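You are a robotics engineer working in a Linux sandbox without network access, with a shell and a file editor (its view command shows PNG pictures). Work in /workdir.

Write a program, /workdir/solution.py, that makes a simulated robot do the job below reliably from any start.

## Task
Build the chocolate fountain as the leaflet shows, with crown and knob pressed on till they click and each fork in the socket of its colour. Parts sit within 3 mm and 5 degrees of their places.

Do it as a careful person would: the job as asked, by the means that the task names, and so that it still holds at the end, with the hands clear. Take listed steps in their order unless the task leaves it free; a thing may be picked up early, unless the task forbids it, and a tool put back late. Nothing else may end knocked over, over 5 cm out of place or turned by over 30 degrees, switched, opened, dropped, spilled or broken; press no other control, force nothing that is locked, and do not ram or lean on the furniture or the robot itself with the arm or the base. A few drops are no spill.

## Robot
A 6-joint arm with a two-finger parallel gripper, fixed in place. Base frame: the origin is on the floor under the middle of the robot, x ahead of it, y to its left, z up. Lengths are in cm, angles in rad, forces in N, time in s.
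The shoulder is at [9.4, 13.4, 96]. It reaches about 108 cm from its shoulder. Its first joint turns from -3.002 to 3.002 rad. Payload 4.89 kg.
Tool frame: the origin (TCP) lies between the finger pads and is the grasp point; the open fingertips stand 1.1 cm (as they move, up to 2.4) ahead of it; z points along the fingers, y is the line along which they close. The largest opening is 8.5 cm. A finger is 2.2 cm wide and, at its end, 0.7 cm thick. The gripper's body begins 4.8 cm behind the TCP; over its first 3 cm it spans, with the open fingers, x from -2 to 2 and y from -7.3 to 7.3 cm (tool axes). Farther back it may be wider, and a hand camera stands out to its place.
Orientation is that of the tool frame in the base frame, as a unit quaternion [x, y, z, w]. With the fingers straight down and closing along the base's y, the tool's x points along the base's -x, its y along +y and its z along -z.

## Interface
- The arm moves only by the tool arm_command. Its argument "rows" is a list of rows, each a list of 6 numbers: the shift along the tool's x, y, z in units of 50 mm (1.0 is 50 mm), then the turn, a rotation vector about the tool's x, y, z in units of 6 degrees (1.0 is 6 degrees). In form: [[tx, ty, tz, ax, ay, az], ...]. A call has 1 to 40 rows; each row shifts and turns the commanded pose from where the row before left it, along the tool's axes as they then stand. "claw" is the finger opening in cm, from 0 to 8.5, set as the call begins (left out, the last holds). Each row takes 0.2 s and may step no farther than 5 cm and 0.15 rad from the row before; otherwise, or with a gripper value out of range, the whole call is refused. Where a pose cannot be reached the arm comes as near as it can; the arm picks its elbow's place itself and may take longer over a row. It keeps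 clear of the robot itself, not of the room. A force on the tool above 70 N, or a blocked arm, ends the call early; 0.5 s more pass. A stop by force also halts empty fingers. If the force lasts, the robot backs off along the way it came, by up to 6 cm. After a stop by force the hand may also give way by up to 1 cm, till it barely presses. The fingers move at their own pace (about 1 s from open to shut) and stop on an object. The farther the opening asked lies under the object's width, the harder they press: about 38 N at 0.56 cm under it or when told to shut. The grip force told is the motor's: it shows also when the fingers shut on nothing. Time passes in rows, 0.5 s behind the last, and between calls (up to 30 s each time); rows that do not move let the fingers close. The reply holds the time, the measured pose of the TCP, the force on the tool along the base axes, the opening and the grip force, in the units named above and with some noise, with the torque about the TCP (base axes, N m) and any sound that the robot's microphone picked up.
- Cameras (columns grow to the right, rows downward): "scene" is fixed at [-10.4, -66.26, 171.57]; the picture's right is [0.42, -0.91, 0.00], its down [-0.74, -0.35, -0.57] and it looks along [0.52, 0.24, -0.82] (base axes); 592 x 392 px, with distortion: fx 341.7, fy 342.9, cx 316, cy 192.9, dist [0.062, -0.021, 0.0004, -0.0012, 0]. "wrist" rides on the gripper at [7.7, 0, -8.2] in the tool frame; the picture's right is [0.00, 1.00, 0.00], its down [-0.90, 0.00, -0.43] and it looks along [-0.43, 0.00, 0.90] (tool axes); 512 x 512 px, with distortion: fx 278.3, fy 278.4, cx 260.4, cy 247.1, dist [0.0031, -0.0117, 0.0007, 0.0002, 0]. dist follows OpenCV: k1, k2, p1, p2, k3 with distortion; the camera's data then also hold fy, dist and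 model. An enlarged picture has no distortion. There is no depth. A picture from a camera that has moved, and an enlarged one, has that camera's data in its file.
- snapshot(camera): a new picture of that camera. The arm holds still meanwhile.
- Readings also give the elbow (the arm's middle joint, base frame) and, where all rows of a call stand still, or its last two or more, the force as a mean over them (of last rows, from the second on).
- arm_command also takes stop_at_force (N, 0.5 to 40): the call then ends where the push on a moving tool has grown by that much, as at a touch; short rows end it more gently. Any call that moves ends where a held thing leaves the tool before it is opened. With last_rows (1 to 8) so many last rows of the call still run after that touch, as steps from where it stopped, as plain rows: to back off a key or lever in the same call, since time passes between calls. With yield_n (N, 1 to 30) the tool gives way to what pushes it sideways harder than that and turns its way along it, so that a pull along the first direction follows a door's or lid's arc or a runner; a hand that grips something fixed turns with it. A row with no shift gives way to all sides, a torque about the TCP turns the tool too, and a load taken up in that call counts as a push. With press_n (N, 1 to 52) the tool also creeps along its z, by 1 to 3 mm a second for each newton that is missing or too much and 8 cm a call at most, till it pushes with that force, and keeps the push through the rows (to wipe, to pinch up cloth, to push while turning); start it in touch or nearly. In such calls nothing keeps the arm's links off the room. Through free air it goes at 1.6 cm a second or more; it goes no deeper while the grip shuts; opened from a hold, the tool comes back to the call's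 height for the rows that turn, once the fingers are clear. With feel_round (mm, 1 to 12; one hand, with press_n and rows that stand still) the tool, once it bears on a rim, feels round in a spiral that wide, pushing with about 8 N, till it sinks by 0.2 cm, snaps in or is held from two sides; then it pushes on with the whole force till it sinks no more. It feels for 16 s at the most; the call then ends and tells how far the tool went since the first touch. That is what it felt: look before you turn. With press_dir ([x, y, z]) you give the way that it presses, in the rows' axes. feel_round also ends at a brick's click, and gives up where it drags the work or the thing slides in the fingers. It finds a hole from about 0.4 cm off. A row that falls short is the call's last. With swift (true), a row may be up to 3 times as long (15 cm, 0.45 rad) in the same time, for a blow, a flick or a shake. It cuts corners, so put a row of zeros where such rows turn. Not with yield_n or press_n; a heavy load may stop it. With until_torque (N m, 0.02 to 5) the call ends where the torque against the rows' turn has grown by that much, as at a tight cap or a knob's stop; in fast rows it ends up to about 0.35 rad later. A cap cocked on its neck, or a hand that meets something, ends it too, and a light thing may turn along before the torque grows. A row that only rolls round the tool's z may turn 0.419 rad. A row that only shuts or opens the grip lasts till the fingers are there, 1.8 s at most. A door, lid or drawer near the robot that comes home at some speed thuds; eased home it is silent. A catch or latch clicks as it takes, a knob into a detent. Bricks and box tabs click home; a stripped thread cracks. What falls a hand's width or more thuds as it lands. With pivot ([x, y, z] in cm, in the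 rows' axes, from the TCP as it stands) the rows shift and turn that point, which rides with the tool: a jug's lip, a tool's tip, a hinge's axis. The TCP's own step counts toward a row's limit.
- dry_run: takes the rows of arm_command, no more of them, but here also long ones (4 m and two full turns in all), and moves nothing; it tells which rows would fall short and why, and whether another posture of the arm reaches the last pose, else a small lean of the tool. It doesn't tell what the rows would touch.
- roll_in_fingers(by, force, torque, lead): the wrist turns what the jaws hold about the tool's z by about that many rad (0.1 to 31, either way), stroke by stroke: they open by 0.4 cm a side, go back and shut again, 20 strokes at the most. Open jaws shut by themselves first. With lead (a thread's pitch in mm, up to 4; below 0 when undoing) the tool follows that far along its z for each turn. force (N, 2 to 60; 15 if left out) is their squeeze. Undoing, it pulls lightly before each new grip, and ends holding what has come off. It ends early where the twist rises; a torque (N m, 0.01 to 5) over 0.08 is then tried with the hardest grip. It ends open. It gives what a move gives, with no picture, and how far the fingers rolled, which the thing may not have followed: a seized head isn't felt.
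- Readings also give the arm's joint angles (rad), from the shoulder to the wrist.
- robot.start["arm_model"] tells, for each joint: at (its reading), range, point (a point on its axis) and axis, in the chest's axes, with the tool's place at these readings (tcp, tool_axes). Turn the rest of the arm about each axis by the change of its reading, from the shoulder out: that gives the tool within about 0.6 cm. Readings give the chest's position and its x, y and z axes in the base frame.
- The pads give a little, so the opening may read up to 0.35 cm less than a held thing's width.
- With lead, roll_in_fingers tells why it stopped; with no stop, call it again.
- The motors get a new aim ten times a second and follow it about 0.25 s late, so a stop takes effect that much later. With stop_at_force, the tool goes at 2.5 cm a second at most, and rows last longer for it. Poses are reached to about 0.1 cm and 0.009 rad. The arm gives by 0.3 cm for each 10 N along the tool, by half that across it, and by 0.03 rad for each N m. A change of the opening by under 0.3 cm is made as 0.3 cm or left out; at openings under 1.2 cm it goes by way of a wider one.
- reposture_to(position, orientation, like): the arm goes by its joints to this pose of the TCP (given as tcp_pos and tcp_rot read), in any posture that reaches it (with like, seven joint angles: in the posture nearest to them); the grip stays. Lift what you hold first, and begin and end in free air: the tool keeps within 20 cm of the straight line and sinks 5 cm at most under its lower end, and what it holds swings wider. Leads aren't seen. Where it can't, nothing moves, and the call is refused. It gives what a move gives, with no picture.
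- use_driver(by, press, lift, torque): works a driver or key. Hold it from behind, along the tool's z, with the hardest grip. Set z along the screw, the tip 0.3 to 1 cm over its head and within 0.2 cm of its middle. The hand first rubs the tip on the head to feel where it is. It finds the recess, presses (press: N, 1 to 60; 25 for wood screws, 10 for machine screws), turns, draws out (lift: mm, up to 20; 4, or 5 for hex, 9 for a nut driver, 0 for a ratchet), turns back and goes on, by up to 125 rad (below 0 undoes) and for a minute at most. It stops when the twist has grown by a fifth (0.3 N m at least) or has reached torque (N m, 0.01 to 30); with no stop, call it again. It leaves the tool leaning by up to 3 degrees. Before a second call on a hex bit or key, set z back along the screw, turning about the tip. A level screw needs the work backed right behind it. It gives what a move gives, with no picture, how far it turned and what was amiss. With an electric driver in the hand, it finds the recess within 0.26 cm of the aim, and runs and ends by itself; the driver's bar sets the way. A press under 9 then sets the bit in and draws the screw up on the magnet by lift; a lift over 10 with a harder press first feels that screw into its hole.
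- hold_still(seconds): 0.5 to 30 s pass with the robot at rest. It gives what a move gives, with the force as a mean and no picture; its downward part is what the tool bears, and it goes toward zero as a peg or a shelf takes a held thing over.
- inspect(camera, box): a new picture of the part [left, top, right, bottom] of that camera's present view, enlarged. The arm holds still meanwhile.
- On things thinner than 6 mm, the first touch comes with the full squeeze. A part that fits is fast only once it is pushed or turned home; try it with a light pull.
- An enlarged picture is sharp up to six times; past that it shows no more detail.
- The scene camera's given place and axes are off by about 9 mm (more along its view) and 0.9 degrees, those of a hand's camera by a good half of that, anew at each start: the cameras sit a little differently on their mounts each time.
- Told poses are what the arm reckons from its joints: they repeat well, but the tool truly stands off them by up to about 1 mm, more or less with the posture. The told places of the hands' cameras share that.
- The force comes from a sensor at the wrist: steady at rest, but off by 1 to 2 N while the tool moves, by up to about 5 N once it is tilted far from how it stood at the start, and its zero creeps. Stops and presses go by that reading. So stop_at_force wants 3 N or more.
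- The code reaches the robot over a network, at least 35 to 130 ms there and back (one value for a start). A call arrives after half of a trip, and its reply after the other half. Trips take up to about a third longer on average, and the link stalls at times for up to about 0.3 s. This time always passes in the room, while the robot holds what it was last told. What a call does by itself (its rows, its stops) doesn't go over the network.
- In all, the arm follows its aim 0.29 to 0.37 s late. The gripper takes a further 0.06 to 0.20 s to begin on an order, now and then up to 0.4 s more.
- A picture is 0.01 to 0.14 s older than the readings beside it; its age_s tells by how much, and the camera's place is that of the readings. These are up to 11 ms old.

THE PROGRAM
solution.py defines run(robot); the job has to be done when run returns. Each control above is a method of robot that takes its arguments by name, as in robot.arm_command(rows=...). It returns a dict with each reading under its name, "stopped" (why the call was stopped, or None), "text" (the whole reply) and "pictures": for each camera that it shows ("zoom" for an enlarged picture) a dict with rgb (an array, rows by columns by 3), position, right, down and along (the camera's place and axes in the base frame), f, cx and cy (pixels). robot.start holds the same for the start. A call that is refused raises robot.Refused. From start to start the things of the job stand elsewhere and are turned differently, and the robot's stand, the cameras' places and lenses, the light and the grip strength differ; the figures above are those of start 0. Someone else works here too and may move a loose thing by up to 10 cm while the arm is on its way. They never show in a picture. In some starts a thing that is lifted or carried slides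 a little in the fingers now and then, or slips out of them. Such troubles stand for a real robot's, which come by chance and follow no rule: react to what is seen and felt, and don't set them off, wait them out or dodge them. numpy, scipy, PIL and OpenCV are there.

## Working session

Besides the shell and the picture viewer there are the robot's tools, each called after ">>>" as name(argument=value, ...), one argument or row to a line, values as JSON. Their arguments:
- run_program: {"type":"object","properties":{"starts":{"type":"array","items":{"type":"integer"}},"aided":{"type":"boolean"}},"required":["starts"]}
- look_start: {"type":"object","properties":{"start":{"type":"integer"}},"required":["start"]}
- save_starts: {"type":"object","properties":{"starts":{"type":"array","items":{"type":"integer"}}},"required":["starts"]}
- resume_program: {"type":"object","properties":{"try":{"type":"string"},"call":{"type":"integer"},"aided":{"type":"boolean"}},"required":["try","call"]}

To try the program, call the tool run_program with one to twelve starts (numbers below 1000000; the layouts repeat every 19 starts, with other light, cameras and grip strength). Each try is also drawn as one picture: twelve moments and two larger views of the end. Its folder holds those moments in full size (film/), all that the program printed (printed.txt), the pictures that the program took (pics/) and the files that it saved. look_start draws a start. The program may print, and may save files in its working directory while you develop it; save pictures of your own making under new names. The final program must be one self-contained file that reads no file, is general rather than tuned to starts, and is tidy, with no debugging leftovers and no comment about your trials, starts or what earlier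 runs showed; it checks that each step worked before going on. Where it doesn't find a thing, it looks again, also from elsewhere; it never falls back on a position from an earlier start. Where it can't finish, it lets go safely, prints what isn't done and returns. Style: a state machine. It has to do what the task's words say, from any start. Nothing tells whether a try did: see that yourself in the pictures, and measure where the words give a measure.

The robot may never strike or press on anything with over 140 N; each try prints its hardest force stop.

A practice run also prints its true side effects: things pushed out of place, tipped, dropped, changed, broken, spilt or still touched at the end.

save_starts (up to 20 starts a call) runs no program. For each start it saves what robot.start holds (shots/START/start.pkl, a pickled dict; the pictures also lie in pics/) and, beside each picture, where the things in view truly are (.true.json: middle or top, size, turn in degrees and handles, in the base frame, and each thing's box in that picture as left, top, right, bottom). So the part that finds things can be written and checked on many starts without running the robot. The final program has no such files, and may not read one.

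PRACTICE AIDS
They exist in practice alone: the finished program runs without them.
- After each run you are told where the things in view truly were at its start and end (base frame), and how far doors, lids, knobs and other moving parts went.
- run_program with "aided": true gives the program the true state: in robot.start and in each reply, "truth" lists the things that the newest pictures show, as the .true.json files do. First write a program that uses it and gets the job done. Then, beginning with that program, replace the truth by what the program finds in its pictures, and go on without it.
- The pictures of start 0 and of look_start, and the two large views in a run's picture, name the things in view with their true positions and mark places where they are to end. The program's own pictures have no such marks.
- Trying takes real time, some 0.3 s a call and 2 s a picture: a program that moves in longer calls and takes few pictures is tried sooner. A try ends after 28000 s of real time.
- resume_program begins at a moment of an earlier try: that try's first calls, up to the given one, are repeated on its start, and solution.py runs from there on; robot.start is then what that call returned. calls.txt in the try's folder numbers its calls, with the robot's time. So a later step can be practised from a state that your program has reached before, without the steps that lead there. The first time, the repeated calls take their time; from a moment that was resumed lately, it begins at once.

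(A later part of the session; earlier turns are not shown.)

```bash
cd /workdir && cat src/a_head.py src/c_arm.py
```

```text
"""Builds the chocolate fountain in the order of its leaflet.

The hand's camera surveys the table and is calibrated on the fountain's base. Each part is then found by its
outline, taken, measured in the fingers, felt onto its seat and checked. A part that has been moved or has
slipped out of the fingers is looked for and taken again.

Lengths are in cm and angles in rad. A pose is a 4 x 4 matrix in the robot's base frame. A part's frame has
its origin in the middle of its foot and z along its axis.
"""
import math
from collections import Counter
from dataclasses import dataclass
from enum import Enum, auto
from functools import cached_property

import cv2
import numpy as np
from scipy.ndimage import maximum_filter, uniform_filter1d
from scipy.optimize import least_squares, linear_sum_assignment
from scipy.spatial import ConvexHull
from scipy.spatial.transform import Rotation

TABLE = 74.0
UP = np.array([0.0, 0.0, 1.0])
LYING = math.pi / 2


class Trouble(Exception):
    """A step did not work."""


# ---------------------------------------------------------------- poses

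def pose(position=(0, 0, 0), rotation=np.eye(3)):
    matrix = np.eye(4)
    matrix[:3, :3], matrix[:3, 3] = rotation, position
    return matrix


def turn(vector):
    return Rotation.from_rotvec(vector).as_matrix()


def turn_between(start, goal):
    """The rotation vector from one pose to another, in the axes of the first."""
    return Rotation.from_matrix(start[:3, :3].T @ goal[:3, :3]).as_rotvec()


def upright(position, yaw=0.0):
    return pose(position, turn(UP * yaw))


def spun(matrix, yaw):
    return matrix @ upright((0, 0, 0), yaw)


def shifted(matrix, offset):
    return pose(matrix[:3, 3] + offset, matrix[:3, :3])


def inverse(matrix):
    return pose(-matrix[:3, :3].T @ matrix[:3, 3], matrix[:3, :3].T)


def apply(matrix, points):
    return np.asarray(points) @ matrix[:3, :3].T + matrix[:3, 3]


def unit(vectors):
    return vectors / np.maximum(np.linalg.norm(vectors, axis=-1, keepdims=True), 1e-9)


def distance(first, second):
    return float(np.linalg.norm(np.subtract(first, second)))


def level(heading):
    return np.array([math.cos(heading), math.sin(heading), 0.0])


def bearing(vector):
    return math.atan2(vector[1], vector[0])


def slant(matrix):
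    """The angle between a frame's z and the vertical."""
    return math.acos(np.clip(matrix[2, 2], -1, 1))


def lies(matrix):
    return abs(matrix[2, 2]) < 0.55


def upside_down(matrix):
    return matrix[2, 2] <= -0.55


def towards(direction):
    """The least rotation that takes z to that direction."""
    return Rotation.align_vectors(direction, UP)[0].as_matrix()


def attitude(heading, tilt=0.0):
    """The tool's rotation: its camera looks towards heading, and its fingers swing that way by tilt."""
    return Rotation.from_euler("ZY", [heading, -tilt]).as_matrix() @ np.diag([-1.0, 1.0, -1.0])


def span(reach, step):
    count = round(reach / step)
    return np.arange(-count, count + 1) * step


HEADINGS = np.linspace(0, math.tau, 36, endpoint=False)



# ---------------------------------------------------------------- the arm

SHOULDER = np.array([6.0, 0.0, 96.0])
UPPER_ARM, FOREARM, SIDE_STEP, WRIST_STEP, TOOL_LENGTH = 42.5, 39.2, 13.4, 10.0, 24.2
JOINT_LOW = np.array([-1.87, -1.6, 0.25, -1.1, 0.3, -2.98])  # the first joint is limited by the robot's mast
JOINT_HIGH = np.array([2.9, 1.9, 2.7, 4.7, 2.85, 2.98])
OPEN = 8.5
PAD_HALF_WIDTH = 1.1


def azimuth(position):
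    return bearing(position - SHOULDER)


def tip_reach(opening):
    """How far the fingertips stand ahead of the TCP."""
    return math.sqrt(5.7 ** 2 - (opening / 2 - 0.6) ** 2) - 3.23


def opening_for(width):
    return min(width + 1.5, OPEN)


def hand_balls(opening):
    """The hand as balls (x, y, z, radius) in the tool frame."""
    tip, half = tip_reach(opening), opening / 2
    balls = [(0, 0, -9.7, 3.8), (0, 0, -13, 3.9), (0, 0, -17, 3.9), (0, 0, -21, 4.5), (0, 0, -24.2, 5.2),
             (0, 0, -27, 4.6), (0, 0, -6.9, 2.1), (8.3, 0, -9.4, 2.3), (5, 0, -10.6, 1.2), (-4.0, 0, -8.4, 2.4)]
    for side in (-1, 1):
        balls += [(x, side * (half + 0.38), tip - back, 0.4) for x in (-0.7, 0.7) for back in (0.4, 1.2, 2.0)]
        balls += [(0, side * (half + 0.9), tip - 3.0, 1.1), (0, side * (half + 1.3), tip - 4.4, 1.4),
                  (0, side * (half / 2 + 2.9), tip / 2 - 4.9, 1.5), (0, side * (4.2 + half / 3), -6.0, 1.6),
                  (0, side * 2.2, -6.9, 2.1)]
    return np.array(balls, float)


def solve_arm(tools):
    """For a stack of tool poses: the room left to the joints' ends (below 0: out of reach), the joints'
    angles, and the arm's links as balls."""
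    tools = np.asarray(tools)
    z_axis = tools[:, :3, 2]
    wrist = tools[:, :3, 3] - TOOL_LENGTH * z_axis - SHOULDER
    spread = np.maximum(np.hypot(wrist[:, 0], wrist[:, 1]), SIDE_STEP + 0.1)
    pan = np.arctan2(wrist[:, 1], wrist[:, 0]) - np.arcsin(SIDE_STEP / spread)
    out = np.stack([np.cos(pan), np.sin(pan), 0 * pan], 1)
    side = np.cross(UP, out)
    step = unit(np.cross(z_axis, side))
    bend = wrist - WRIST_STEP * step - SIDE_STEP * side
    far, high = (bend * out).sum(1), bend[:, 2]
    cosine = (far ** 2 + high ** 2 - UPPER_ARM ** 2 - FOREARM ** 2) / (2 * UPPER_ARM * FOREARM)
    elbow = np.arccos(np.clip(cosine, -1, 1))
    lift = np.arctan2(far, high) - np.arctan2(FOREARM * np.sin(elbow), UPPER_ARM + FOREARM * np.cos(elbow))
    pitch = lift + elbow + np.arctan2(step[:, 2], (step * out).sum(1))
    swing = np.arccos(np.clip((z_axis * side).sum(1), -1, 1))
    roll = np.arctan2((step * tools[:, :3, 1]).sum(1), -(step * tools[:, :3, 0]).sum(1))
    joints = np.stack([pan, lift, elbow, pitch, swing, roll], 1)
    room = np.minimum(joints - JOINT_LOW, JOINT_HIGH - joints).min(1) - np.maximum(cosine - 1, 0)
    elbow_at = UPPER_ARM * (np.sin(lift)[:, None] * out + np.cos(lift)[:, None] * UP)
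    centres = [bend + offset * side for offset in (-2.5, 3, 8, 13.4)] + [wrist - 5 * step, wrist - 13 * step]
    centres += [bend + share * (elbow_at - bend) for share in (0.17, 0.34, 0.5, 0.7)]
    radii = np.broadcast_to(np.array([5.2] * 4 + [4.6] * 6)[:, None], (len(tools), 10, 1))
    return room, joints, np.concatenate([np.stack(centres, 1) + SHOULDER, radii], 2)


def tool_at(joints):
    pan, lift, elbow, pitch, swing, roll = joints
    out, side = level(pan), level(pan + math.pi / 2)
    upper, fore, step = (math.sin(angle) * out + math.cos(angle) * UP
                         for angle in (lift, lift + elbow, math.pi / 2 + lift + elbow - pitch))
    z_axis = math.cos(swing) * side + math.sin(swing) * np.cross(side, step)
    y_axis = math.sin(roll) * step + math.cos(roll) * np.cross(step, z_axis)
    position = SHOULDER + UPPER_ARM * upper + FOREARM * fore + WRIST_STEP * step + SIDE_STEP * side
    return pose(position + TOOL_LENGTH * z_axis, np.column_stack([np.cross(y_axis, z_axis), y_axis, z_axis]))


def carry_balls(tools, balls):
    centres = np.einsum("nij,kj->nki", tools[:, :3, :3], balls[:, :3]) + tools[:, None, :3, 3]
    return np.concatenate([centres, np.broadcast_to(balls[:, 3:], (len(tools), len(balls), 1))], 2)


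def strides(start, goal, stride):
    return max(distance(start[:3, 3], goal[:3, 3]) / stride, np.linalg.norm(turn_between(start, goal)) / 0.135)


def straight(start, goal, stride):
    """Poses along the straight line to the goal."""
    shares = np.linspace(0, 1, max(1, math.ceil(strides(start, goal, stride))) + 1)[1:]
    way, twist = goal[:3, 3] - start[:3, 3], turn_between(start, goal)
    return [pose(start[:3, 3] + share * way, start[:3, :3] @ turn(share * twist)) for share in shares]


def swung(start, goal, stride):
    """Poses on the way to the goal, with all joints turning evenly."""
    first, last = solve_arm([start, goal])[1]
    rough = [tool_at(joints) for joints in np.linspace(first, last, 9)]
    count = max(1, math.ceil(8 * max(strides(a, b, stride) for a, b in zip(rough, rough[1:]))))
    return [tool_at(joints) for joints in np.linspace(first, last, count + 1)[1:]]


class Room:
    """What the arm has to keep clear of: the table, upright drums (x, y, radius, top) and slabs (pose, half size)."""

    STAND = (SHOULDER[0], SHOULDER[1], 17.0, 104.0)
    WIDE_BERTH = 2.5

    def __init__(self, drums, slabs):
        self.drums, self.slabs = np.array([self.STAND, *drums], float), slabs

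    def gaps_beside(self, points):
        """The gap between each point and the nearest drum or slab."""
        drums = self.drums
        aside = np.hypot(points[..., :1] - drums[:, 0], points[..., 1:2] - drums[:, 1]) - drums[:, 2]
        above = points[..., 2:] - drums[:, 3]
        gap = np.hypot(np.maximum(aside, 0), np.maximum(above, 0)) + np.minimum(np.maximum(aside, above), 0)
        gap = gap.min(-1)
        for frame, half_size in self.slabs:
            beyond = np.abs(apply(inverse(frame), points)) - half_size
            gap = np.minimum(gap, np.linalg.norm(np.maximum(beyond, 0), axis=-1))
        return gap

    def gaps(self, balls):
        """The gap between each ball and whatever is nearest to it. The fingers' small balls may near the table."""
        over_table = balls[..., 2] - TABLE + np.where(balls[..., 3] < 0.5, 2.0, 0.0)
        return np.minimum(self.gaps_beside(balls[..., :3]), over_table) - balls[..., 3]

    def arm_gaps(self, tools, balls):
        """For each tool pose the gaps of the arm's links and of the balls that the tool carries."""
        return np.hstack([self.gaps(solve_arm(tools)[2]) - 1.0, self.gaps(carry_balls(np.asarray(tools), balls))])

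    def crowding(self, tools, opening, rise=0.0):
        """A cost for working at each pose and that much above it; infinite where the arm can't."""
        room, joints, _ = solve_arm(tools)
        cost = 0.5 * np.abs(joints[:, 5]) + 10 * np.maximum(0.3 - room, 0)
        for height in {0.0, rise / 2, rise}:
            raised = [shifted(tool, UP * height) for tool in tools]
            gaps = self.arm_gaps(raised, hand_balls(opening))
            possible = (gaps.min(1) > 0.1) & (solve_arm(raised)[0] > 0.03)
            cost += np.where(possible, (np.maximum(3 - gaps, 0) ** 3).sum(1) / 4, np.inf)
        return cost

    def clear_above(self, tool, balls, least):
        """The lowest pose straight over the tool at which the hand and its load are free of everything."""
        tools = [shifted(tool, UP * height) for height in np.arange(least, 21.0)]
        tools = [above for above, room in zip(tools, solve_arm(tools)[0]) if room > -0.05] or [tool]
        return tools[np.argmax(self.arm_gaps(tools, balls).min(1) > 0.7)]

    def route(self, start, goal, balls):
        """The lowest way up, across and down that keeps well clear of everything, or None."""
        end_gaps = np.maximum(self.arm_gaps([start, goal], balls).min(1), -0.5) - 0.1
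        best, least_lack = None, self.WIDE_BERTH - 0.6
        for rise in (0, 3, 6, 10, 15, 21, 28):
            for draw_in in (0, 6, 14):
                corners = [shifted(end, -draw_in * level(azimuth(end[:3, 3]))) for end in (start, goal)]
                for corner in corners:
                    corner[2, 3] = max(start[2, 3], goal[2, 3]) + rise
                if solve_arm(corners)[0].min() < -0.05:
                    continue
                path = straight(start, corners[0], 3) + swung(*corners, 3.5) + straight(corners[1], goal, 3)
                room, joints, _ = solve_arm([start, *path])
                if room.min() < -0.05 or np.abs(np.diff(joints, axis=0)).max() > 0.8:
                    continue
                away = np.linalg.norm(np.array(path)[:, None, :3, 3] - [start[:3, 3], goal[:3, 3]], axis=2)
                wanted = np.minimum((end_gaps + 0.25 * away).min(1), self.WIDE_BERTH)
                gaps = self.arm_gaps(path, balls).min(1)
                if (gaps >= wanted).all():
                    return path
                if (gaps >= np.minimum(wanted, 0.5)).all() and (wanted - gaps).max() < least_lack:
                    best, least_lack = path, (wanted - gaps).max()
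        return best

    def low_route(self, start, goal, balls):
        """A route that keeps to the start's height till something is in the way, so that a load can't fall far."""
        way = swung(start, pose((*goal[:2, 3], start[2, 3]), goal[:3, :3]), 3.5)
        clear = (self.arm_gaps(way, balls).min(1) > self.WIDE_BERTH) & (solve_arm(way)[0] > 0)
        low = way[:max(np.append(clear, False).argmin() - 2, 0)]
        onwards = self.route([start, *low][-1], goal, balls)
        return low + onwards if onwards else self.route(start, goal, balls)


class Arm:
    """Moves the tool. The robot's rows count from the commanded pose, so that pose is tracked here."""

    def __init__(self, robot):
        self.robot, self.sounds = robot, []
        self.read(robot.start)
        self.aim = self.tool.copy()
        self.opening = self.width

    def read(self, reply):
        self.tool = pose(reply["tcp_pos"], Rotation.from_quat(reply["tcp_rot"]).as_matrix())
        self.width, self.stopped = reply["width"], reply["stopped"] or ""
        self.sounds += [sound.strip() for sound in (reply.get("heard") or "").split(",") if sound]

    def rows_to(self, path):
        return [[*(apply(inverse(a), b[:3, 3]) / 5).tolist(), *(turn_between(a, b) / math.radians(6)).tolist()]
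                for a, b in zip([self.aim, *path], path)]

    def reaches(self, path):
        """Asks the robot itself whether it can run through these poses."""
        sparse = path[::-math.ceil(len(path) / 40)][::-1]
        try:
            return "would fall short" not in self.robot.dry_run(rows=self.rows_to(sparse))
        except self.robot.Refused:
            return False

    def follow(self, path, **options):
        """Runs through the poses; returns whether the arm got to the last one unhindered."""
        for first in range(0, len(path), 40):
            piece = path[first:first + 40]
            self.read(self.robot.arm_command(rows=self.rows_to(piece), **options))
            self.aim = piece[-1].copy()
            if self.stopped:
                self.aim = self.tool.copy()
                if "left the tool" in self.stopped:
                    raise Trouble("it slipped out of the fingers")
                return False
        return True

    def travel(self, path):
        """A move through free air, where the commanded pose ends within the motors' rounding of the measured one."""
        if path is None:
            raise Trouble("there is no clear way for the arm")
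        if not self.follow([*path, path[-1]]):
            raise Trouble(f"the arm was stopped on its way ({self.stopped})")
        offset = np.clip(self.aim[:3, 3] - self.tool[:3, 3], -0.06, 0.06)
        twist = np.clip(turn_between(self.tool, self.aim), -0.006, 0.006)
        self.aim = pose(self.tool[:3, 3] + offset, self.tool[:3, :3] @ turn(twist))

    def rise(self, height, stride=1.5):
        self.travel(straight(self.aim, shifted(self.aim, UP * height), stride))

    def settle(self, goal):
        """Moves to a goal nearby and takes out what is left of the error."""
        for _ in range(3):
            self.travel(straight(self.aim, goal, 1.5))
            if np.abs(self.tool[:3, 3] - goal[:3, 3]).max() < 0.08:
                return
        if distance(self.tool[:3, 3], goal[:3, 3]) > 0.3:
            raise Trouble("the arm does not reach its aim")

    def feel(self, goal, force, stride):
        """Moves towards the goal till it meets that force; returns whether it met it."""
        return not self.follow(straight(self.aim, goal, stride), stop_at_force=force)

    def feel_round(self):
        """Presses lightly downwards and circles till the held part sinks."""
        self.follow([self.aim] * 3, press_n=6, feel_round=4, press_dir=(-UP @ self.tool[:3, :3]).tolist())
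        self.aim = self.tool.copy()

    def set_fingers(self, opening):
        self.opening = opening
        self.follow([self.aim] * 2, claw=float(opening))

    def wait(self, seconds):
        self.read(self.robot.hold_still(seconds=seconds))
```

```bash
cd /workdir && cat src/f_plan.py
```

```text
# ---------------------------------------------------------------- what is where, and how to take it

class Scene:
    """What is known of the table. Loose parts have poses in the robot's frame, fitted ones in the base's."""

    def __init__(self):
        self.base = self.table = self.half_table = self.leaflet = self.auger_stand = self.fork_rest = None
        self.sockets, self.loose, self.fitted = {}, {}, {}
        self.mistaken = {}  # for a part, the spot that its next search leaves out

    def survey_furniture(self, pictures):
        view = TopView(pictures, *WORKPLACE)
        self.table, self.half_table = find_table(view, self.base)
        self.leaflet = find_leaflet(view, bearing(self.table[:3, 0]))

    def seat(self, part):
        spot = PIN if part is KNOB else self.sockets.get(part, (0, 0))
        return self.base @ pose((*spot, part.seat))

    def places(self, without=None):
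        places = {**self.loose, **{part: self.base @ at for part, at in self.fitted.items()}}
        return {part: at for part, at in places.items() if part is not without}

    def bodies(self, without=None):
        """Everything that may hide a part from the camera."""
        return [(BASE, self.base), *((part.shapes, at) for part, at in self.places(without).items())]

    def room(self, without=None):
        """Besides the things on it, the table has walls behind it and to its left, and a neighbour to its right."""
        drums = base_drums(self.base) + [drum for part, at in self.places(without).items() for drum in part.drums(at)]
        if self.auger_stand is not None:
            drums.append((*self.auger_stand[:2], AUGER_STAND.radius, TABLE + 2.4))
        depth, length = self.half_table
        beyond = [((depth + 101, 0, 0), (100, 300, 200)), ((0, length + 101, 0), (300, 100, 200)),
                  ((0, -length - 105, 0), (depth, 100, 18))]
        slabs = [(self.leaflet, LEAFLET_SIZE / 2), *((self.table @ pose(at), size) for at, size in beyond)]
        if self.fork_rest is not None and without not in FORKS:
            slabs.append((self.fork_rest, FORK_REST_SIZE / 2))
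        return Room(drums, slabs)

    def top_view(self, pictures, middle, reach):
        corners = [LEAFLET_SIZE / 2 * (x, y, z) for x in (-1, 1) for y in (-1, 1) for z in (-1, 1)]
        return TopView(pictures, middle, reach, apply(self.leaflet, corners))

    def vacant(self, spots, part):
        """Which of the spots are on the table, where no other part is known to be."""
        taken = [(*self.base[:2, 3], 1.5), *((*self.seat(other)[:2, 3], 1.5) for other in self.fitted)]
        taken += [drum[:3] for other, at in self.loose.items() if other is not part for drum in other.drums(at)]
        if self.auger_stand is not None and part is not AUGER:
            taken.append((*self.auger_stand[:2], AUGER_STAND.radius))
        if part in FORKS:
            taken.clear()
        if part in self.mistaken:
            taken.append((*self.mistaken[part][:2], 3.0))
        vacant = (np.abs(apply(inverse(self.table), spots)[..., :2]) < self.half_table + [5, 0]).all(-1)
        for x, y, radius in taken:
            vacant &= np.hypot(spots[..., 0] - x, spots[..., 1] - y) > radius
        return vacant

    def surface(self, spots):
        """The height over the table at which a fallen part would come to rest."""
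        from_hub, from_middle = (np.linalg.norm((spots - apply(self.base, centre))[..., :2], axis=-1)
                                 for centre in ((0, 0, 0), BASE_MIDDLE))
        return np.select([from_hub < 7.0, from_middle < 11.0], [HOUSING_TOP, PLATE_TOP], 0.0)

    def find(self, view, part, enough):
        """Searches the view for a loose part. If it is not seen as laid out with enough support, it may have fallen."""
        others = self.bodies(part)
        match = search(view, part, ways_laid_out(part), self.vacant(view.spots, part), others, fallen=False)
        if match.support < enough:
            base_view, fallen = self.top_view(view.pictures, apply(self.base, BASE_MIDDLE), 20), []
            for area, height in ((view, 0.0), (base_view, PLATE_TOP), (base_view, HOUSING_TOP)):
                allowed = self.vacant(area.spots, part) & (self.surface(area.spots) == height)
                fallen += [search(area, part, rests, allowed, others, fallen=True)
                           for rests in ways_fallen(part, height)]
            best = max(fallen, key=lambda found: found.support)
            match = best if best.support > match.support + 0.05 else match
        self.mistaken.pop(part, None)
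        return match

    def free_spot(self, part):
        """A roomy spot on the table near the part, in easy reach."""
        grid = np.meshgrid(*(span(half - 14, 3.0) for half in self.half_table), [0.0])
        spots = apply(self.table, np.stack(grid, -1).reshape(-1, 3))
        gaps = self.room(part).gaps_beside(spots)
        detour = np.linalg.norm(spots - self.loose[part][:3, 3], axis=1)
        stretch = np.abs(np.linalg.norm(spots - SHOULDER, axis=1) - 78)
        return spots[np.argmax(np.minimum(gaps, 16) - 0.1 * detour - 0.2 * stretch)]

    def put(self, part, at):
        self.loose[part] = at
        if part is AUGER and slant(at) < 0.1:
            self.auger_stand = at[:3, 3]
        if self.fork_rest is None and all(other in self.loose for other in FORKS):
            middle = np.mean([other.middle(self.loose[other]) for other in FORKS], 0)
            self.fork_rest = upright((*middle[:2], TABLE + FORK_REST_SIZE[2] / 2), bearing(self.loose[FORKS[0]][:3, 2]))


def survey_poses(round_number):
    """An inner and an outer arc of poses high over the table; each round has its own."""
    shift = (0, 0.2, -0.2)[round_number % 3]
    inner = [(angle, 55, -0.17) for angle in (-0.26, -0.79, -1.31)]
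    outer = [(angle, 79, 0.17) for angle in (-1.26, -0.79, -0.31)]
    return [pose(SHOULDER + radius * level(angle + shift / 2) + UP * 19, attitude(angle - 2 * shift, tilt))
            for angle, radius, tilt in inner + outer]


def viewpoints(room, target, away, count):
    """Tool poses whose camera sees the target from that far away: from above, then from far apart sides."""
    eye, sight = np.array([7.7, 0, -8.2]), np.array([-math.sin(0.26), 0, math.cos(0.26)])
    for tilts in ((-0.26, 0.0, 0.3), (0.0, 0.3, 0.45, 0.6, 0.8)):
        rotations = [attitude(heading, tilt) for tilt in tilts for heading in HEADINGS[::2]]
        tools = np.array([pose(target - rotation @ (eye + away * sight), rotation) for rotation in rotations])
        costs = room.crowding(tools, OPEN)
        tools, costs = tools[costs < 6], costs[costs < 6]
        if len(tools) > 5:
            break
    if not len(tools):
        return []
    sights = tools[:, :3, :3] @ sight
    chosen = [np.argmin(sights[:, 2] + 0.01 * costs)]
    for _ in range(count - 1):
        apart = np.linalg.norm(sights[:, None] - sights[chosen], axis=2).min(1)
        chosen.append(np.argmax(apart - 0.03 * costs))
    tools = tools[sorted(set(chosen))]
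    return list(tools[np.argsort(solve_arm(tools)[1][:, 5])])


def standing_grasps(part, at, tilt):
    """Tool poses all round a standing part. A tilted pad grips with its lower corner."""
    contact = np.array([0.85 * min(1.0, tilt / 0.35), -part.grip_radius, tip_reach(part.width)])
    rotations = [attitude(heading, tilt) for heading in HEADINGS]
    frame = pose(at[:3, 3], towards(at[:3, 2]))
    return [frame @ pose(UP * part.grip - rotation @ contact, rotation) for rotation in rotations]


def lying_grasps(part, at, height, tilt, sense=1):
    """Tool poses across a lying part, the fingers tilted towards its foot (or, with sense -1, its top):
    upright or leaning to a side, with the camera before or behind them."""
    middle, way = apply(at, UP * height), level(bearing(-sense * at[:3, 2]))
    depth = min(1.0, middle[2] - TABLE - 0.2)
    back, ahead = min(depth * math.tan(tilt), 1.0), min(depth / math.tan(tilt), 2.2 / math.cos(tilt))
    over_foot = height - 0.3 - 2 * PAD_HALF_WIDTH * math.cos(tilt)
    rotation = attitude(bearing(way), tilt)
    corner = -UP * depth + way * min((back - ahead) / 2, over_foot)
    tool = pose(corner - rotation @ [PAD_HALF_WIDTH, 0, tip_reach(part.width_at(height))], rotation)
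    return [spun(pose(middle, turn(way * lean)) @ tool, roll) for lean in (0, -0.25, 0.25) for roll in (0, math.pi)]


def distrust(grasps, failures):
    """A cost for each grasp that is like one that has failed."""
    costs = np.zeros(len(grasps))
    for k, grasp in enumerate(grasps):
        for failed in failures:
            apart = distance(apply(grasp, UP * 2), apply(failed, UP * 2))
            costs[k] += 60 * math.exp(-apart ** 2 - (np.linalg.norm(turn_between(grasp, failed)) / 0.8) ** 2)
    return costs


def seat_turns(room, part, seat, held):
    """The seat turned all round, with the cost of fitting a part that is held like this, cheapest first.
    A part that isn't round should face as in the leaflet."""
    seats = [spun(seat, yaw) for yaw in HEADINGS]
    costs = room.crowding([shifted(at, UP * part.let_go) @ inverse(held) for at in seats],
                          opening_for(part.width), part.entry - part.let_go + 3)
    costs += 40 * (np.cos(part.symmetry * HEADINGS) < 0.999)
    return [(costs[k], seats[k]) for k in np.argsort(costs) if np.isfinite(costs[k])]


@dataclass
class Plan:
    cost: float
    held: np.ndarray  # the part's pose in the tool frame
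    end: np.ndarray   # the pose in which it is to be let go
    lead_in: float    # how far over the grasp the fingertips are clear of the part
    width: float      # between the fingers
    fits: bool        # whether that pose is its seat


def fitting_plans(room, part, at, seat, failures):
    """The ways to take a part that also let the hand fit it."""
    if lies(at) and part.holds:
        choices = [(lying_grasps(part, at, height, tilt), part.width_at(height),
                    60 * abs(tilt - 0.6) + np.repeat([0, 25, 25], 2) + 30 * (height != part.holds[0]))
                   for height in part.holds for tilt in np.arange(0.05, 1.2, 0.11)]
        lead_in, picks = part.radius + 1.9, slice(3)
    else:
        choices = [(standing_grasps(part, at, tilt), part.width, 170 * tilt) for tilt in (0, 0.26, 0.44, 0.61, 0.79)]
        lead_in, picks = part.height - part.grip + 0.8, slice(0, 18, 3)
    for grasps, width, awkwardness in choices:
        costs = room.crowding(grasps, opening_for(width), lead_in + 1) + awkwardness + distrust(grasps, failures)
        for k in np.argsort(costs)[picks]:
            if np.isfinite(costs[k]):
                held = inverse(grasps[k]) @ at
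                for cost, turned in seat_turns(room, part, seat, held)[:6:2]:
                    yield Plan(costs[k] + cost, held, turned, lead_in, width, fits=True)


def set_down_plan(room, part, held, rotations, spot, cost, lead_in, width):
    """The plan that sets a part down on the spot in the handiest of these rotations."""
    ends = [part.set_down(spot, rotation) for rotation in rotations]
    costs = room.crowding(ends @ inverse(held), opening_for(width), 6)
    return Plan(cost + costs.min(), held, ends[costs.argmin()], lead_in, width, fits=False)


def moving_plans(room, part, at, spot, failures):
    """The ways to take a part that lies awkwardly and to lay it down on that spot."""
    lead_in, rotations = part.radius + 1.9, [down[:3, :3] for down in lying(part, part.sides[0])]
    for height in part.holds:
        width = part.width_at(height)
        grasps = [grasp for sense in (1, -1) for tilt in (0.05, 0.3, 0.6, 0.9)
                  for grasp in lying_grasps(part, at, height, tilt, sense)]
        costs = room.crowding(grasps, opening_for(width), lead_in + 1) + distrust(grasps, failures)
        for k in np.argsort(costs)[:6]:
            yield set_down_plan(room, part, inverse(grasps[k]) @ at, rotations, spot, costs[k], lead_in, width)


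def righting_plans(room, part, at, spot, failures):
    """The ways to take a part that is upside down and to tip it past its edge, just over that spot."""
    width, lead_in, spot = 2 * part.radius, part.height + 0.8, spot + UP * 1.5 * (part is not KNOB)
    if width > OPEN - 0.8:
        return
    corner = np.array([-PAD_HALF_WIDTH, 0, tip_reach(width)])
    rotations = [attitude(heading, -0.9) for heading in HEADINGS]
    grasps = [pose(apply(at, UP * (part.height - 0.3)) - rotation @ corner, rotation) for rotation in rotations]
    costs = room.crowding(grasps, opening_for(width), lead_in + 1) + distrust(grasps, failures)
    for k in np.argsort(costs)[:9:3]:
        held = inverse(grasps[k]) @ at
        for tilt in np.arange(0.56, 1.4, 0.07):
            rotations = [attitude(heading, tilt) @ held[:3, :3] for heading in HEADINGS]
            yield set_down_plan(room, part, held, rotations, spot, costs[k] + 100 * (1.4 - tilt), lead_in, width)


def plans_for(scene, part, failures):
    """The ways to handle a loose part, best first."""
    room, at = scene.room(part), scene.loose[part]
    if upside_down(at):
        kinds = [righting_plans(room, part, at, scene.free_spot(part), failures)]
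    else:
        kinds = [fitting_plans(room, part, at, scene.seat(part), failures)]
        if lies(at) and part.sides:
            kinds.append(moving_plans(room, part, at, scene.free_spot(part), failures))
    for plans in kinds:
        yield from sorted((plan for plan in plans if np.isfinite(plan.cost)), key=lambda plan: plan.cost)[:20]
```

```bash
cd /workdir && cat src/g_job.py
```

```text
# ---------------------------------------------------------------- the job

class State(Enum):
    SURVEY = auto()     # picture the whole table
    CALIBRATE = auto()  # find the base, and correct the camera's mount on it
    MAP = auto()        # find the loose parts
    CHOOSE = auto()     # pick the leaflet's next step
    APPROACH = auto()   # look at the part from close by
    GRASP = auto()
    SET_DOWN = auto()   # put a fallen part into a pose from which it can be fitted
    CARRY = auto()
    ALIGN = auto()      # measure the part in the fingers, and the base under it
    FIT = auto()
    PRESS = auto()
    VERIFY = auto()
    RECOVER = auto()    # get clear after a trouble
    SEARCH = auto()     # look round for a part that isn't where it should be
    EXAMINE = auto()    # see how a part has come to rest
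    PUT_BACK = auto()
    INSPECT = auto()    # look over the finished fountain
    PARK = auto()
    DONE = auto()


class Job:
    MOST_TROUBLES = 12  # for each part
    MOST_PRESSES = 3    # without a click
    MOST_SURVEYS = 3    # in a row that miss what is needed
    HINTED = 0.4        # the least support of a match that is worth a closer look when a part is lost
    GLIMPSED = 0.48     # the same when it has not been touched
    SEEN = 0.55         # the least support of a match that is believed

    def __init__(self, robot):
        self.robot, self.arm, self.scene = robot, Arm(robot), Scene()
        self.camera = Camera(robot, self.arm)
        self.pictures, self.vain_surveys = [], 0
        self.part = self.plan = None
        self.held = None  # the part's pose in the tool frame while the fingers have it
        self.failed_grasps, self.clicked, self.askew = [], set(), []
        self.troubles, self.presses, self.refits = Counter(), Counter(), 0

    def run(self):
        state = State.SURVEY
        while state is not State.DONE:
            try:
                state = getattr(self, state.name.lower())()
            except (Trouble, self.robot.Refused) as trouble:
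                print(f"{self.part.name if self.part else 'table'}, {state.name.lower()}: {trouble}")
                self.troubles[self.part] += 1
                beyond_help = state is State.PARK or self.troubles[self.part] > self.MOST_TROUBLES + 3
                state = State.DONE if beyond_help else State.RECOVER
        missing = [part.name for part in LEAFLET_ORDER if part not in self.scene.fitted or part in self.askew
                   or part.press_width and part not in self.clicked]
        print(f"Not done: {', '.join(missing)}." if missing else "The fountain is built.")

    # ------------------------------------------------------------ helpers

    def carried_balls(self, opening, held):
        balls = hand_balls(opening)
        return balls if held is None else np.vstack([balls, carry_balls(held[None], self.part.balls)[0]])

    def room(self):
        if self.scene.base is None:
            return Room([(*WORKPLACE[0], WORKPLACE[1], TABLE + 27)], [])
        return self.scene.room(None if self.held is None else self.part)

    def route_to(self, goal):
        return self.room().route(self.arm.aim, goal, self.carried_balls(self.arm.width, self.held))

    def go(self, goal):
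        self.arm.travel(self.route_to(goal))

    def look_round(self, tools, take):
        """A picture from each of the poses that the arm can get to."""
        if self.arm.opening < OPEN - 0.1:
            self.arm.set_fingers(OPEN)
        pictures = []
        for tool in tools:
            path = self.route_to(tool)
            if path is not None and self.arm.reaches(path):
                self.arm.travel(path)
                pictures.append(take())
        if not pictures:
            raise Trouble("there is no place to look from")
        return pictures

    def look_at_part(self, reach):
        """Measures the loose part from where the hand is; returns how far it lies from where it was believed to."""
        part, believed = self.part, self.scene.loose[self.part]
        picture = self.camera.close(part.hull(believed), reach + 0.5)
        match = fit_resting([picture], part, believed, reach, self.scene.bodies(part))
        if match.support < self.SEEN:
            raise Trouble("it is not where it was seen")
        self.scene.put(part, face_window(picture, match.at) if part is COLUMN else match.at)
        return distance(part.middle(match.at), part.middle(believed))

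    def grasp_pose(self):
        return self.scene.loose[self.part] @ inverse(self.plan.held)

    def over(self, seat, held, margin):
        """The tool's pose that holds the part that far over where it begins to slide on."""
        return shifted(seat, UP * (self.part.entry + margin)) @ inverse(held)

    def make_plan(self):
        """Chooses the cheapest grasp with which the robot can run the whole way to the part's end."""
        room, at = self.scene.room(self.part), self.scene.loose[self.part]
        for plan in plans_for(self.scene, self.part, self.failed_grasps):
            grasp, load = at @ inverse(plan.held), self.carried_balls(plan.width, plan.held)
            there = self.route_to(shifted(grasp, UP * plan.lead_in))
            onwards = room.route(room.clear_above(grasp, load, 3), self.over(plan.end, plan.held, 3), load)
            if there and onwards and self.arm.reaches([*there, grasp, *onwards, plan.end @ inverse(plan.held)]):
                self.plan = plan
                return
        raise Trouble("there is no way to take it")

    def grips(self):
        return self.held is not None and self.arm.width > max(self.plan.width - 0.8, 0.12)

    def check_grip(self):
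        if not self.grips():
            raise Trouble("the fingers have lost it")

    def lift_clear(self, least=3.0):
        above = self.room().clear_above(self.arm.aim, self.carried_balls(self.arm.width, self.held), least)
        self.arm.travel(straight(self.arm.aim, above, 1.2))

    def lower(self, goal):
        """Feels the held part down to the tool's goal, circling where it meets a rim; returns whether it got there."""
        arm, overshoot = self.arm, 0.0 if self.part.let_go else 0.3
        near_enough = goal[2, 3] + np.clip(self.part.entry / 4, 0.32, 0.7)
        for _ in range(3):
            below = pose((*arm.aim[:2, 3], goal[2, 3] - overshoot), goal[:3, :3])
            if not arm.feel(below, 5, 0.25) or arm.tool[2, 3] < near_enough:
                return True
            self.check_grip()
            arm.feel_round()
            if arm.tool[2, 3] < near_enough:
                return True
        return False

    def release(self):
        self.held = None
        self.arm.set_fingers(opening_for(self.arm.width))
        self.arm.rise(self.part.height - self.part.grip + 2)

    def fit_seated(self, pictures, part):
        return fit_seated(pictures, part, self.scene.seat(part), self.scene.bodies(part))

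    def is_seated(self, part, match):
        off = distance(part.middle(match.at), part.middle(self.scene.seat(part)))
        return match.support >= self.SEEN and off < 0.5 and slant(match.at) < 0.08

    def needs_pressing(self):
        return self.part.press_width and self.part not in self.clicked and self.presses[self.part] < self.MOST_PRESSES

    def note_fitted(self):
        self.scene.loose.pop(self.part, None)
        self.scene.fitted[self.part] = inverse(self.scene.base) @ self.scene.seat(self.part)
        return State.CHOOSE

    # ------------------------------------------------------------ states

    def survey(self):
        if self.vain_surveys >= self.MOST_SURVEYS:
            print(f"The {self.part.name if self.part else 'base'} is nowhere to be seen.")
            return State.PARK
        self.lift_clear()
        self.pictures = self.look_round(survey_poses(self.vain_surveys), self.camera.wide)
        self.vain_surveys += 1
        return State.MAP if self.scene.sockets else State.CALIBRATE

    def calibrate(self):
        scene = self.scene
        sightings = [(picture, spot_base(picture)) for picture in self.pictures]
        sightings = [(picture, match) for picture, match in sightings if match.support > 0.62 and match.points > 500]
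        if not sightings:
            return State.SURVEY
        best = max((match for _, match in sightings), key=lambda match: match.support * match.points).at
        scene.base = upright((*best[:2, 3], TABLE), bearing(best[:3, 0]))
        scene.survey_furniture(self.pictures)
        rim = apply(scene.base, circle(11, 0, 12) + BASE_MIDDLE)
        pictures = self.look_round(viewpoints(scene.room(), rim.mean(0), 34, 4), lambda: self.camera.close(rim, 2))
        close = [(picture, sight_base(picture, scene.base, 2.4)) for picture in pictures]
        close = [(picture, match) for picture, match in close if match.support > 0.65]
        if len(close) < 2:
            return State.SURVEY
        scene.base = calibrate(self.camera, sightings + close, scene.base)
        scene.sockets = match_sockets([picture for picture, _ in close], scene.base)
        scene.survey_furniture(self.pictures)
        return State.MAP

    def map(self):
        view, self.pictures = self.scene.top_view(self.pictures, *WORKPLACE), []
        for part in SEARCH_ORDER:
            if part not in self.scene.fitted:
                match = self.scene.find(view, part, 0.85 if self.troubles[part] else self.GLIMPSED)
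                if match.support >= (self.HINTED if self.troubles[part] or self.vain_surveys > 1 else self.GLIMPSED):
                    self.scene.put(part, match.at)
        return State.CHOOSE

    def choose(self):
        to_do = [part for part in LEAFLET_ORDER if part not in self.scene.fitted]
        if not to_do:
            return State.INSPECT
        self.part = to_do[0]
        unseen = [part for part in to_do if part not in self.scene.loose]
        # A tall part that has not been seen could be knocked over.
        if self.part in unseen or {AUGER, COLUMN} & set(unseen):
            return State.SURVEY
        self.vain_surveys = 0
        laid_out = abs(slant(self.scene.loose[self.part]) - slant(ways_laid_out(self.part)[0])) < 1e-3
        return State.APPROACH if laid_out and not self.troubles[self.part] else State.EXAMINE

    def approach(self):
        self.make_plan()
        hovers = [shifted(self.grasp_pose(), UP * (self.plan.lead_in + height)) for height in (5, 3, 1)]
        hover = next(tool for tool in hovers if solve_arm([tool])[0][0] > 0)
        self.go(hover)
        self.arm.set_fingers(max(opening_for(self.plan.width), 6.0))
        self.look_at_part(1.0)
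        return State.GRASP

    def grasp(self):
        arm, part = self.arm, self.part
        self.make_plan()
        width, lead_in = self.plan.width, self.plan.lead_in
        arm.set_fingers(opening_for(width))
        self.go(shifted(self.grasp_pose(), UP * lead_in))
        if self.look_at_part(0.6) > 0.3:
            raise Trouble("it is moving")
        goal = self.grasp_pose()
        arm.settle(shifted(goal, UP * lead_in))
        self.failed_grasps.append(goal)
        if arm.feel(goal, 5, 0.5) and arm.tool[2, 3] > goal[2, 3] + 0.3:
            raise Trouble("the fingers meet something on their way down")
        arm.set_fingers(0)
        if not max(width - 0.5, 0.12) < arm.width < width + (0.7 if part is COLUMN else 0.4):
            raise Trouble("the fingers have not closed on it")
        self.failed_grasps.pop()
        self.held, self.refits = inverse(arm.tool) @ self.scene.loose[part], 0
        if not self.plan.fits:
            return State.SET_DOWN
        if not part.grip_radius:
            self.held[1, 3] -= apply(self.held, UP * part.grip)[1]
        return State.CARRY

    def set_down(self):
        arm, goal = self.arm, self.plan.end @ inverse(self.held)
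        self.lift_clear()
        self.go(shifted(goal, UP * 2))
        arm.feel(goal, 5, 0.5)
        self.check_grip()
        self.scene.loose[self.part], self.held = self.plan.end, None
        arm.set_fingers(opening_for(arm.width + 1))
        arm.travel(straight(arm.aim, arm.aim @ pose(-UP * 8), 0.6))
        arm.wait(1.5)
        return State.SEARCH

    def carry(self):
        self.lift_clear(5.5)
        goal, load = self.over(self.plan.end, self.held, 3), self.carried_balls(self.arm.width, self.held)
        self.arm.travel(self.room().low_route(self.arm.aim, goal, load))
        return State.ALIGN

    def align(self):
        arm, part = self.arm, self.part
        self.check_grip()
        self.follow_base()
        for _ in range(3):
            expected = arm.tool @ self.held
            picture = self.camera.close(part.hull(expected), 1.0 + 0.15 * part.height)
            match = fit_held(picture, part, expected)
            if match.support < self.SEEN:
                raise Trouble("it can't be made out in the fingers")
            self.held = inverse(arm.tool) @ match.at
            self.choose_turn()
            goal = self.over(self.plan.end, self.held, 0.8)
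            if distance(match.at[:3, 3], expected[:3, 3]) < 0.5 and slant(match.at) < 0.03:
                break
            self.go(shifted(goal, UP))
        self.go(shifted(goal, UP * 0.5))
        arm.settle(goal)
        return State.FIT

    def follow_base(self):
        """Checks that the base still stands where it did, and corrects its pose if it has been moved."""
        scene, picture = self.scene, self.camera.wide()
        others = [*scene.bodies(self.part)[1:], (self.part.shapes, self.arm.tool @ self.held)]
        slack, seat = [0.3, 0.3, 0, 0, 0, 0.03], scene.seat(self.part)
        match = refine([picture], BASE, scene.base, scene.base, slack, others)
        if match.support < 0.45 and match.points > 150:
            ranges = {0: span(10, 0.25), 1: span(10, 0.25), 5: span(0.4, 0.04)}
            match = locate([picture], BASE, scene.base, scene.base, ranges, slack, others)
        change = match.at @ inverse(scene.base)
        if match.support > 0.6 and match.points > 150 and distance((change @ seat)[:3, 3], seat[:3, 3]) > 0.25:
            scene.base, self.plan.end = match.at, change @ self.plan.end

    def choose_turn(self):
        """Keeps the planned turn of the seat if the hand still gets there, else takes the next best."""
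        part, room, planned = self.part, self.room(), self.plan.end
        seats = [seat for _, seat in seat_turns(room, part, self.scene.seat(part), self.held)]
        seats.sort(key=lambda seat: not np.allclose(seat, planned, atol=0.01))
        for seat in [*seats[:8], planned]:
            path = self.route_to(self.over(seat, self.held, 1.5))
            if path and self.arm.reaches([*path, seat @ inverse(self.held)]):
                self.plan.end = seat
                return
        raise Trouble("the hand can't get to the seat with it")

    def fit(self):
        self.arm.sounds.clear()
        self.clicked.discard(self.part)
        goal = shifted(self.plan.end, UP * self.part.let_go) @ inverse(self.held)
        if not self.lower(goal):
            raise Trouble("it does not go down onto its seat")
        self.check_grip()
        self.scene.loose[self.part] = self.plan.end
        self.release()
        return State.PRESS if self.part.press_width else State.VERIFY

    def press(self):
        arm, part = self.arm, self.part
        top = apply(self.scene.seat(part), UP * part.height)
        rotations = [attitude(heading, tilt) for tilt in (0, 0.15) for heading in HEADINGS]
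        tools = [pose(top - rotation[:, 2] * tip_reach(part.press_width), rotation) for rotation in rotations]
        leans = np.array([1 + tool[2, 2] for tool in tools])
        rolls = np.abs(solve_arm(tools)[1][:, 5] - solve_arm([arm.aim])[1][0, 5])
        tool = tools[np.argmin(self.scene.room(part).crowding(tools, part.press_width, 3) + 200 * leans + rolls)]
        arm.set_fingers(part.press_width)
        self.go(shifted(tool, UP * 2))
        arm.settle(shifted(tool, UP * 1.2))
        for force in (6, 12, 18, 26, 34):
            if "snap" not in arm.sounds:
                arm.feel(shifted(tool, -UP * 1.2), force, 0.06)
        self.presses[part] += 1
        if "snap" in arm.sounds:
            self.clicked.add(part)
        arm.travel(straight(arm.aim, shifted(tool, UP * 4), 1.5))
        if self.needs_pressing():
            raise Trouble("it has not clicked")
        arm.set_fingers(opening_for(part.width))
        return State.VERIFY

    def verify(self):
        part, seat = self.part, self.scene.seat(self.part)
        self.arm.wait(1.0)
        if not self.is_seated(part, self.fit_seated([self.camera.close(part.hull(seat), 1.0)], part)):
            raise Trouble("it is not seen on its seat")
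        return self.note_fitted()

    def recover(self):
        arm, part, give_up = self.arm, self.part, self.troubles[self.part] >= self.MOST_TROUBLES
        arm.wait(1.5)
        if self.grips():
            self.refits += 1
            spent = give_up or self.refits > 2 or not self.plan.fits
            return State.PUT_BACK if spent else State.CARRY
        if self.held is not None:
            self.scene.loose[part], self.held = upright((*part.middle(arm.tool @ self.held)[:2], TABLE)), None
        if part is None:
            return State.PARK if give_up else State.SURVEY
        if arm.opening < opening_for(arm.width):
            arm.set_fingers(opening_for(arm.width))
        self.lift_clear()
        return State.PARK if give_up else State.SEARCH if part in self.scene.loose else State.SURVEY

    def search(self):
        part, scene, seat = self.part, self.scene, self.scene.seat(self.part)
        last_seen = part.middle(scene.loose[part])
        pictures = self.look_round(viewpoints(scene.room(), last_seen, 38, 3), self.camera.wide)
        del scene.loose[part]
        match = scene.find(scene.top_view(pictures, last_seen, 24), part, 0.85)
        if distance(last_seen[:2], seat[:2, 3]) < 8:
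            seated, stuck = self.fit_seated(pictures, part), fit_stuck(pictures, part, seat, scene.bodies(part))
            match = stuck if stuck.support > match.support else match
            if self.is_seated(part, seated) and seated.support > match.support - 0.05:
                scene.loose[part] = seated.at
                return State.PRESS if self.needs_pressing() else self.note_fitted()
        if match.support < self.HINTED:
            return State.SURVEY
        scene.put(part, match.at)
        return State.EXAMINE

    def examine(self):
        part, scene = self.part, self.scene
        found = scene.loose[part]
        tools = viewpoints(scene.room(), part.middle(found), 22 + part.height, 4)
        pictures = self.look_round(tools, lambda: self.camera.close(part.hull(found), 1.5))
        match = fit_any_way(pictures, part, found, scene.bodies(part))
        middle = part.middle(match.at)
        possible = scene.vacant(middle, part) or distance(middle[:2], scene.seat(part)[:2, 3]) < 3
        if match.support < self.GLIMPSED or not possible:
            scene.mistaken[part] = part.middle(scene.loose.pop(part))
            raise Trouble("it is not where it was seen")
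        scene.put(part, match.at)
        return State.APPROACH

    def put_back(self):
        """Sets the part down where it came from or, with no way there, on whatever is under the hand."""
        arm, goal = self.arm, self.scene.loose[self.part] @ inverse(self.held)
        self.lift_clear()
        path = self.route_to(shifted(goal, UP * 3))
        if path:
            arm.travel(path)
            self.lower(goal)
        else:
            arm.feel(shifted(arm.aim, UP * (TABLE - arm.aim[2, 3])), 5, 0.5)
        self.scene.loose[self.part] = arm.tool @ self.held
        self.release()
        return State.PARK if self.troubles[self.part] >= self.MOST_TROUBLES else State.SEARCH

    def inspect(self):
        """The auger and the column are out of sight by now."""
        scene = self.scene
        hull = np.vstack([part.hull(at) for part, at in scene.places().items()])
        tools = viewpoints(scene.room(), apply(scene.base, (4, 0, 10)), 36, 3)
        pictures = self.look_round(tools, lambda: self.camera.close(hull, 1))
        matches = {part: self.fit_seated(pictures, part) for part in LEAFLET_ORDER if part not in (AUGER, COLUMN)}
        self.askew = [part for part, match in matches.items() if match.points > 100 and not self.is_seated(part, match)]
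        for part in self.askew:
            if part in (KNOB, CROWN, *FORKS):  # the others lie under parts that are fitted
                self.part, scene.loose[part] = part, scene.base @ scene.fitted.pop(part)
                raise Trouble("it has left its seat")
        return State.PARK

    def park(self):
        self.lift_clear()
        self.look_round(survey_poses(0)[1:2], lambda: None)
        return State.DONE


def run(robot):
    Job(robot).run()
```

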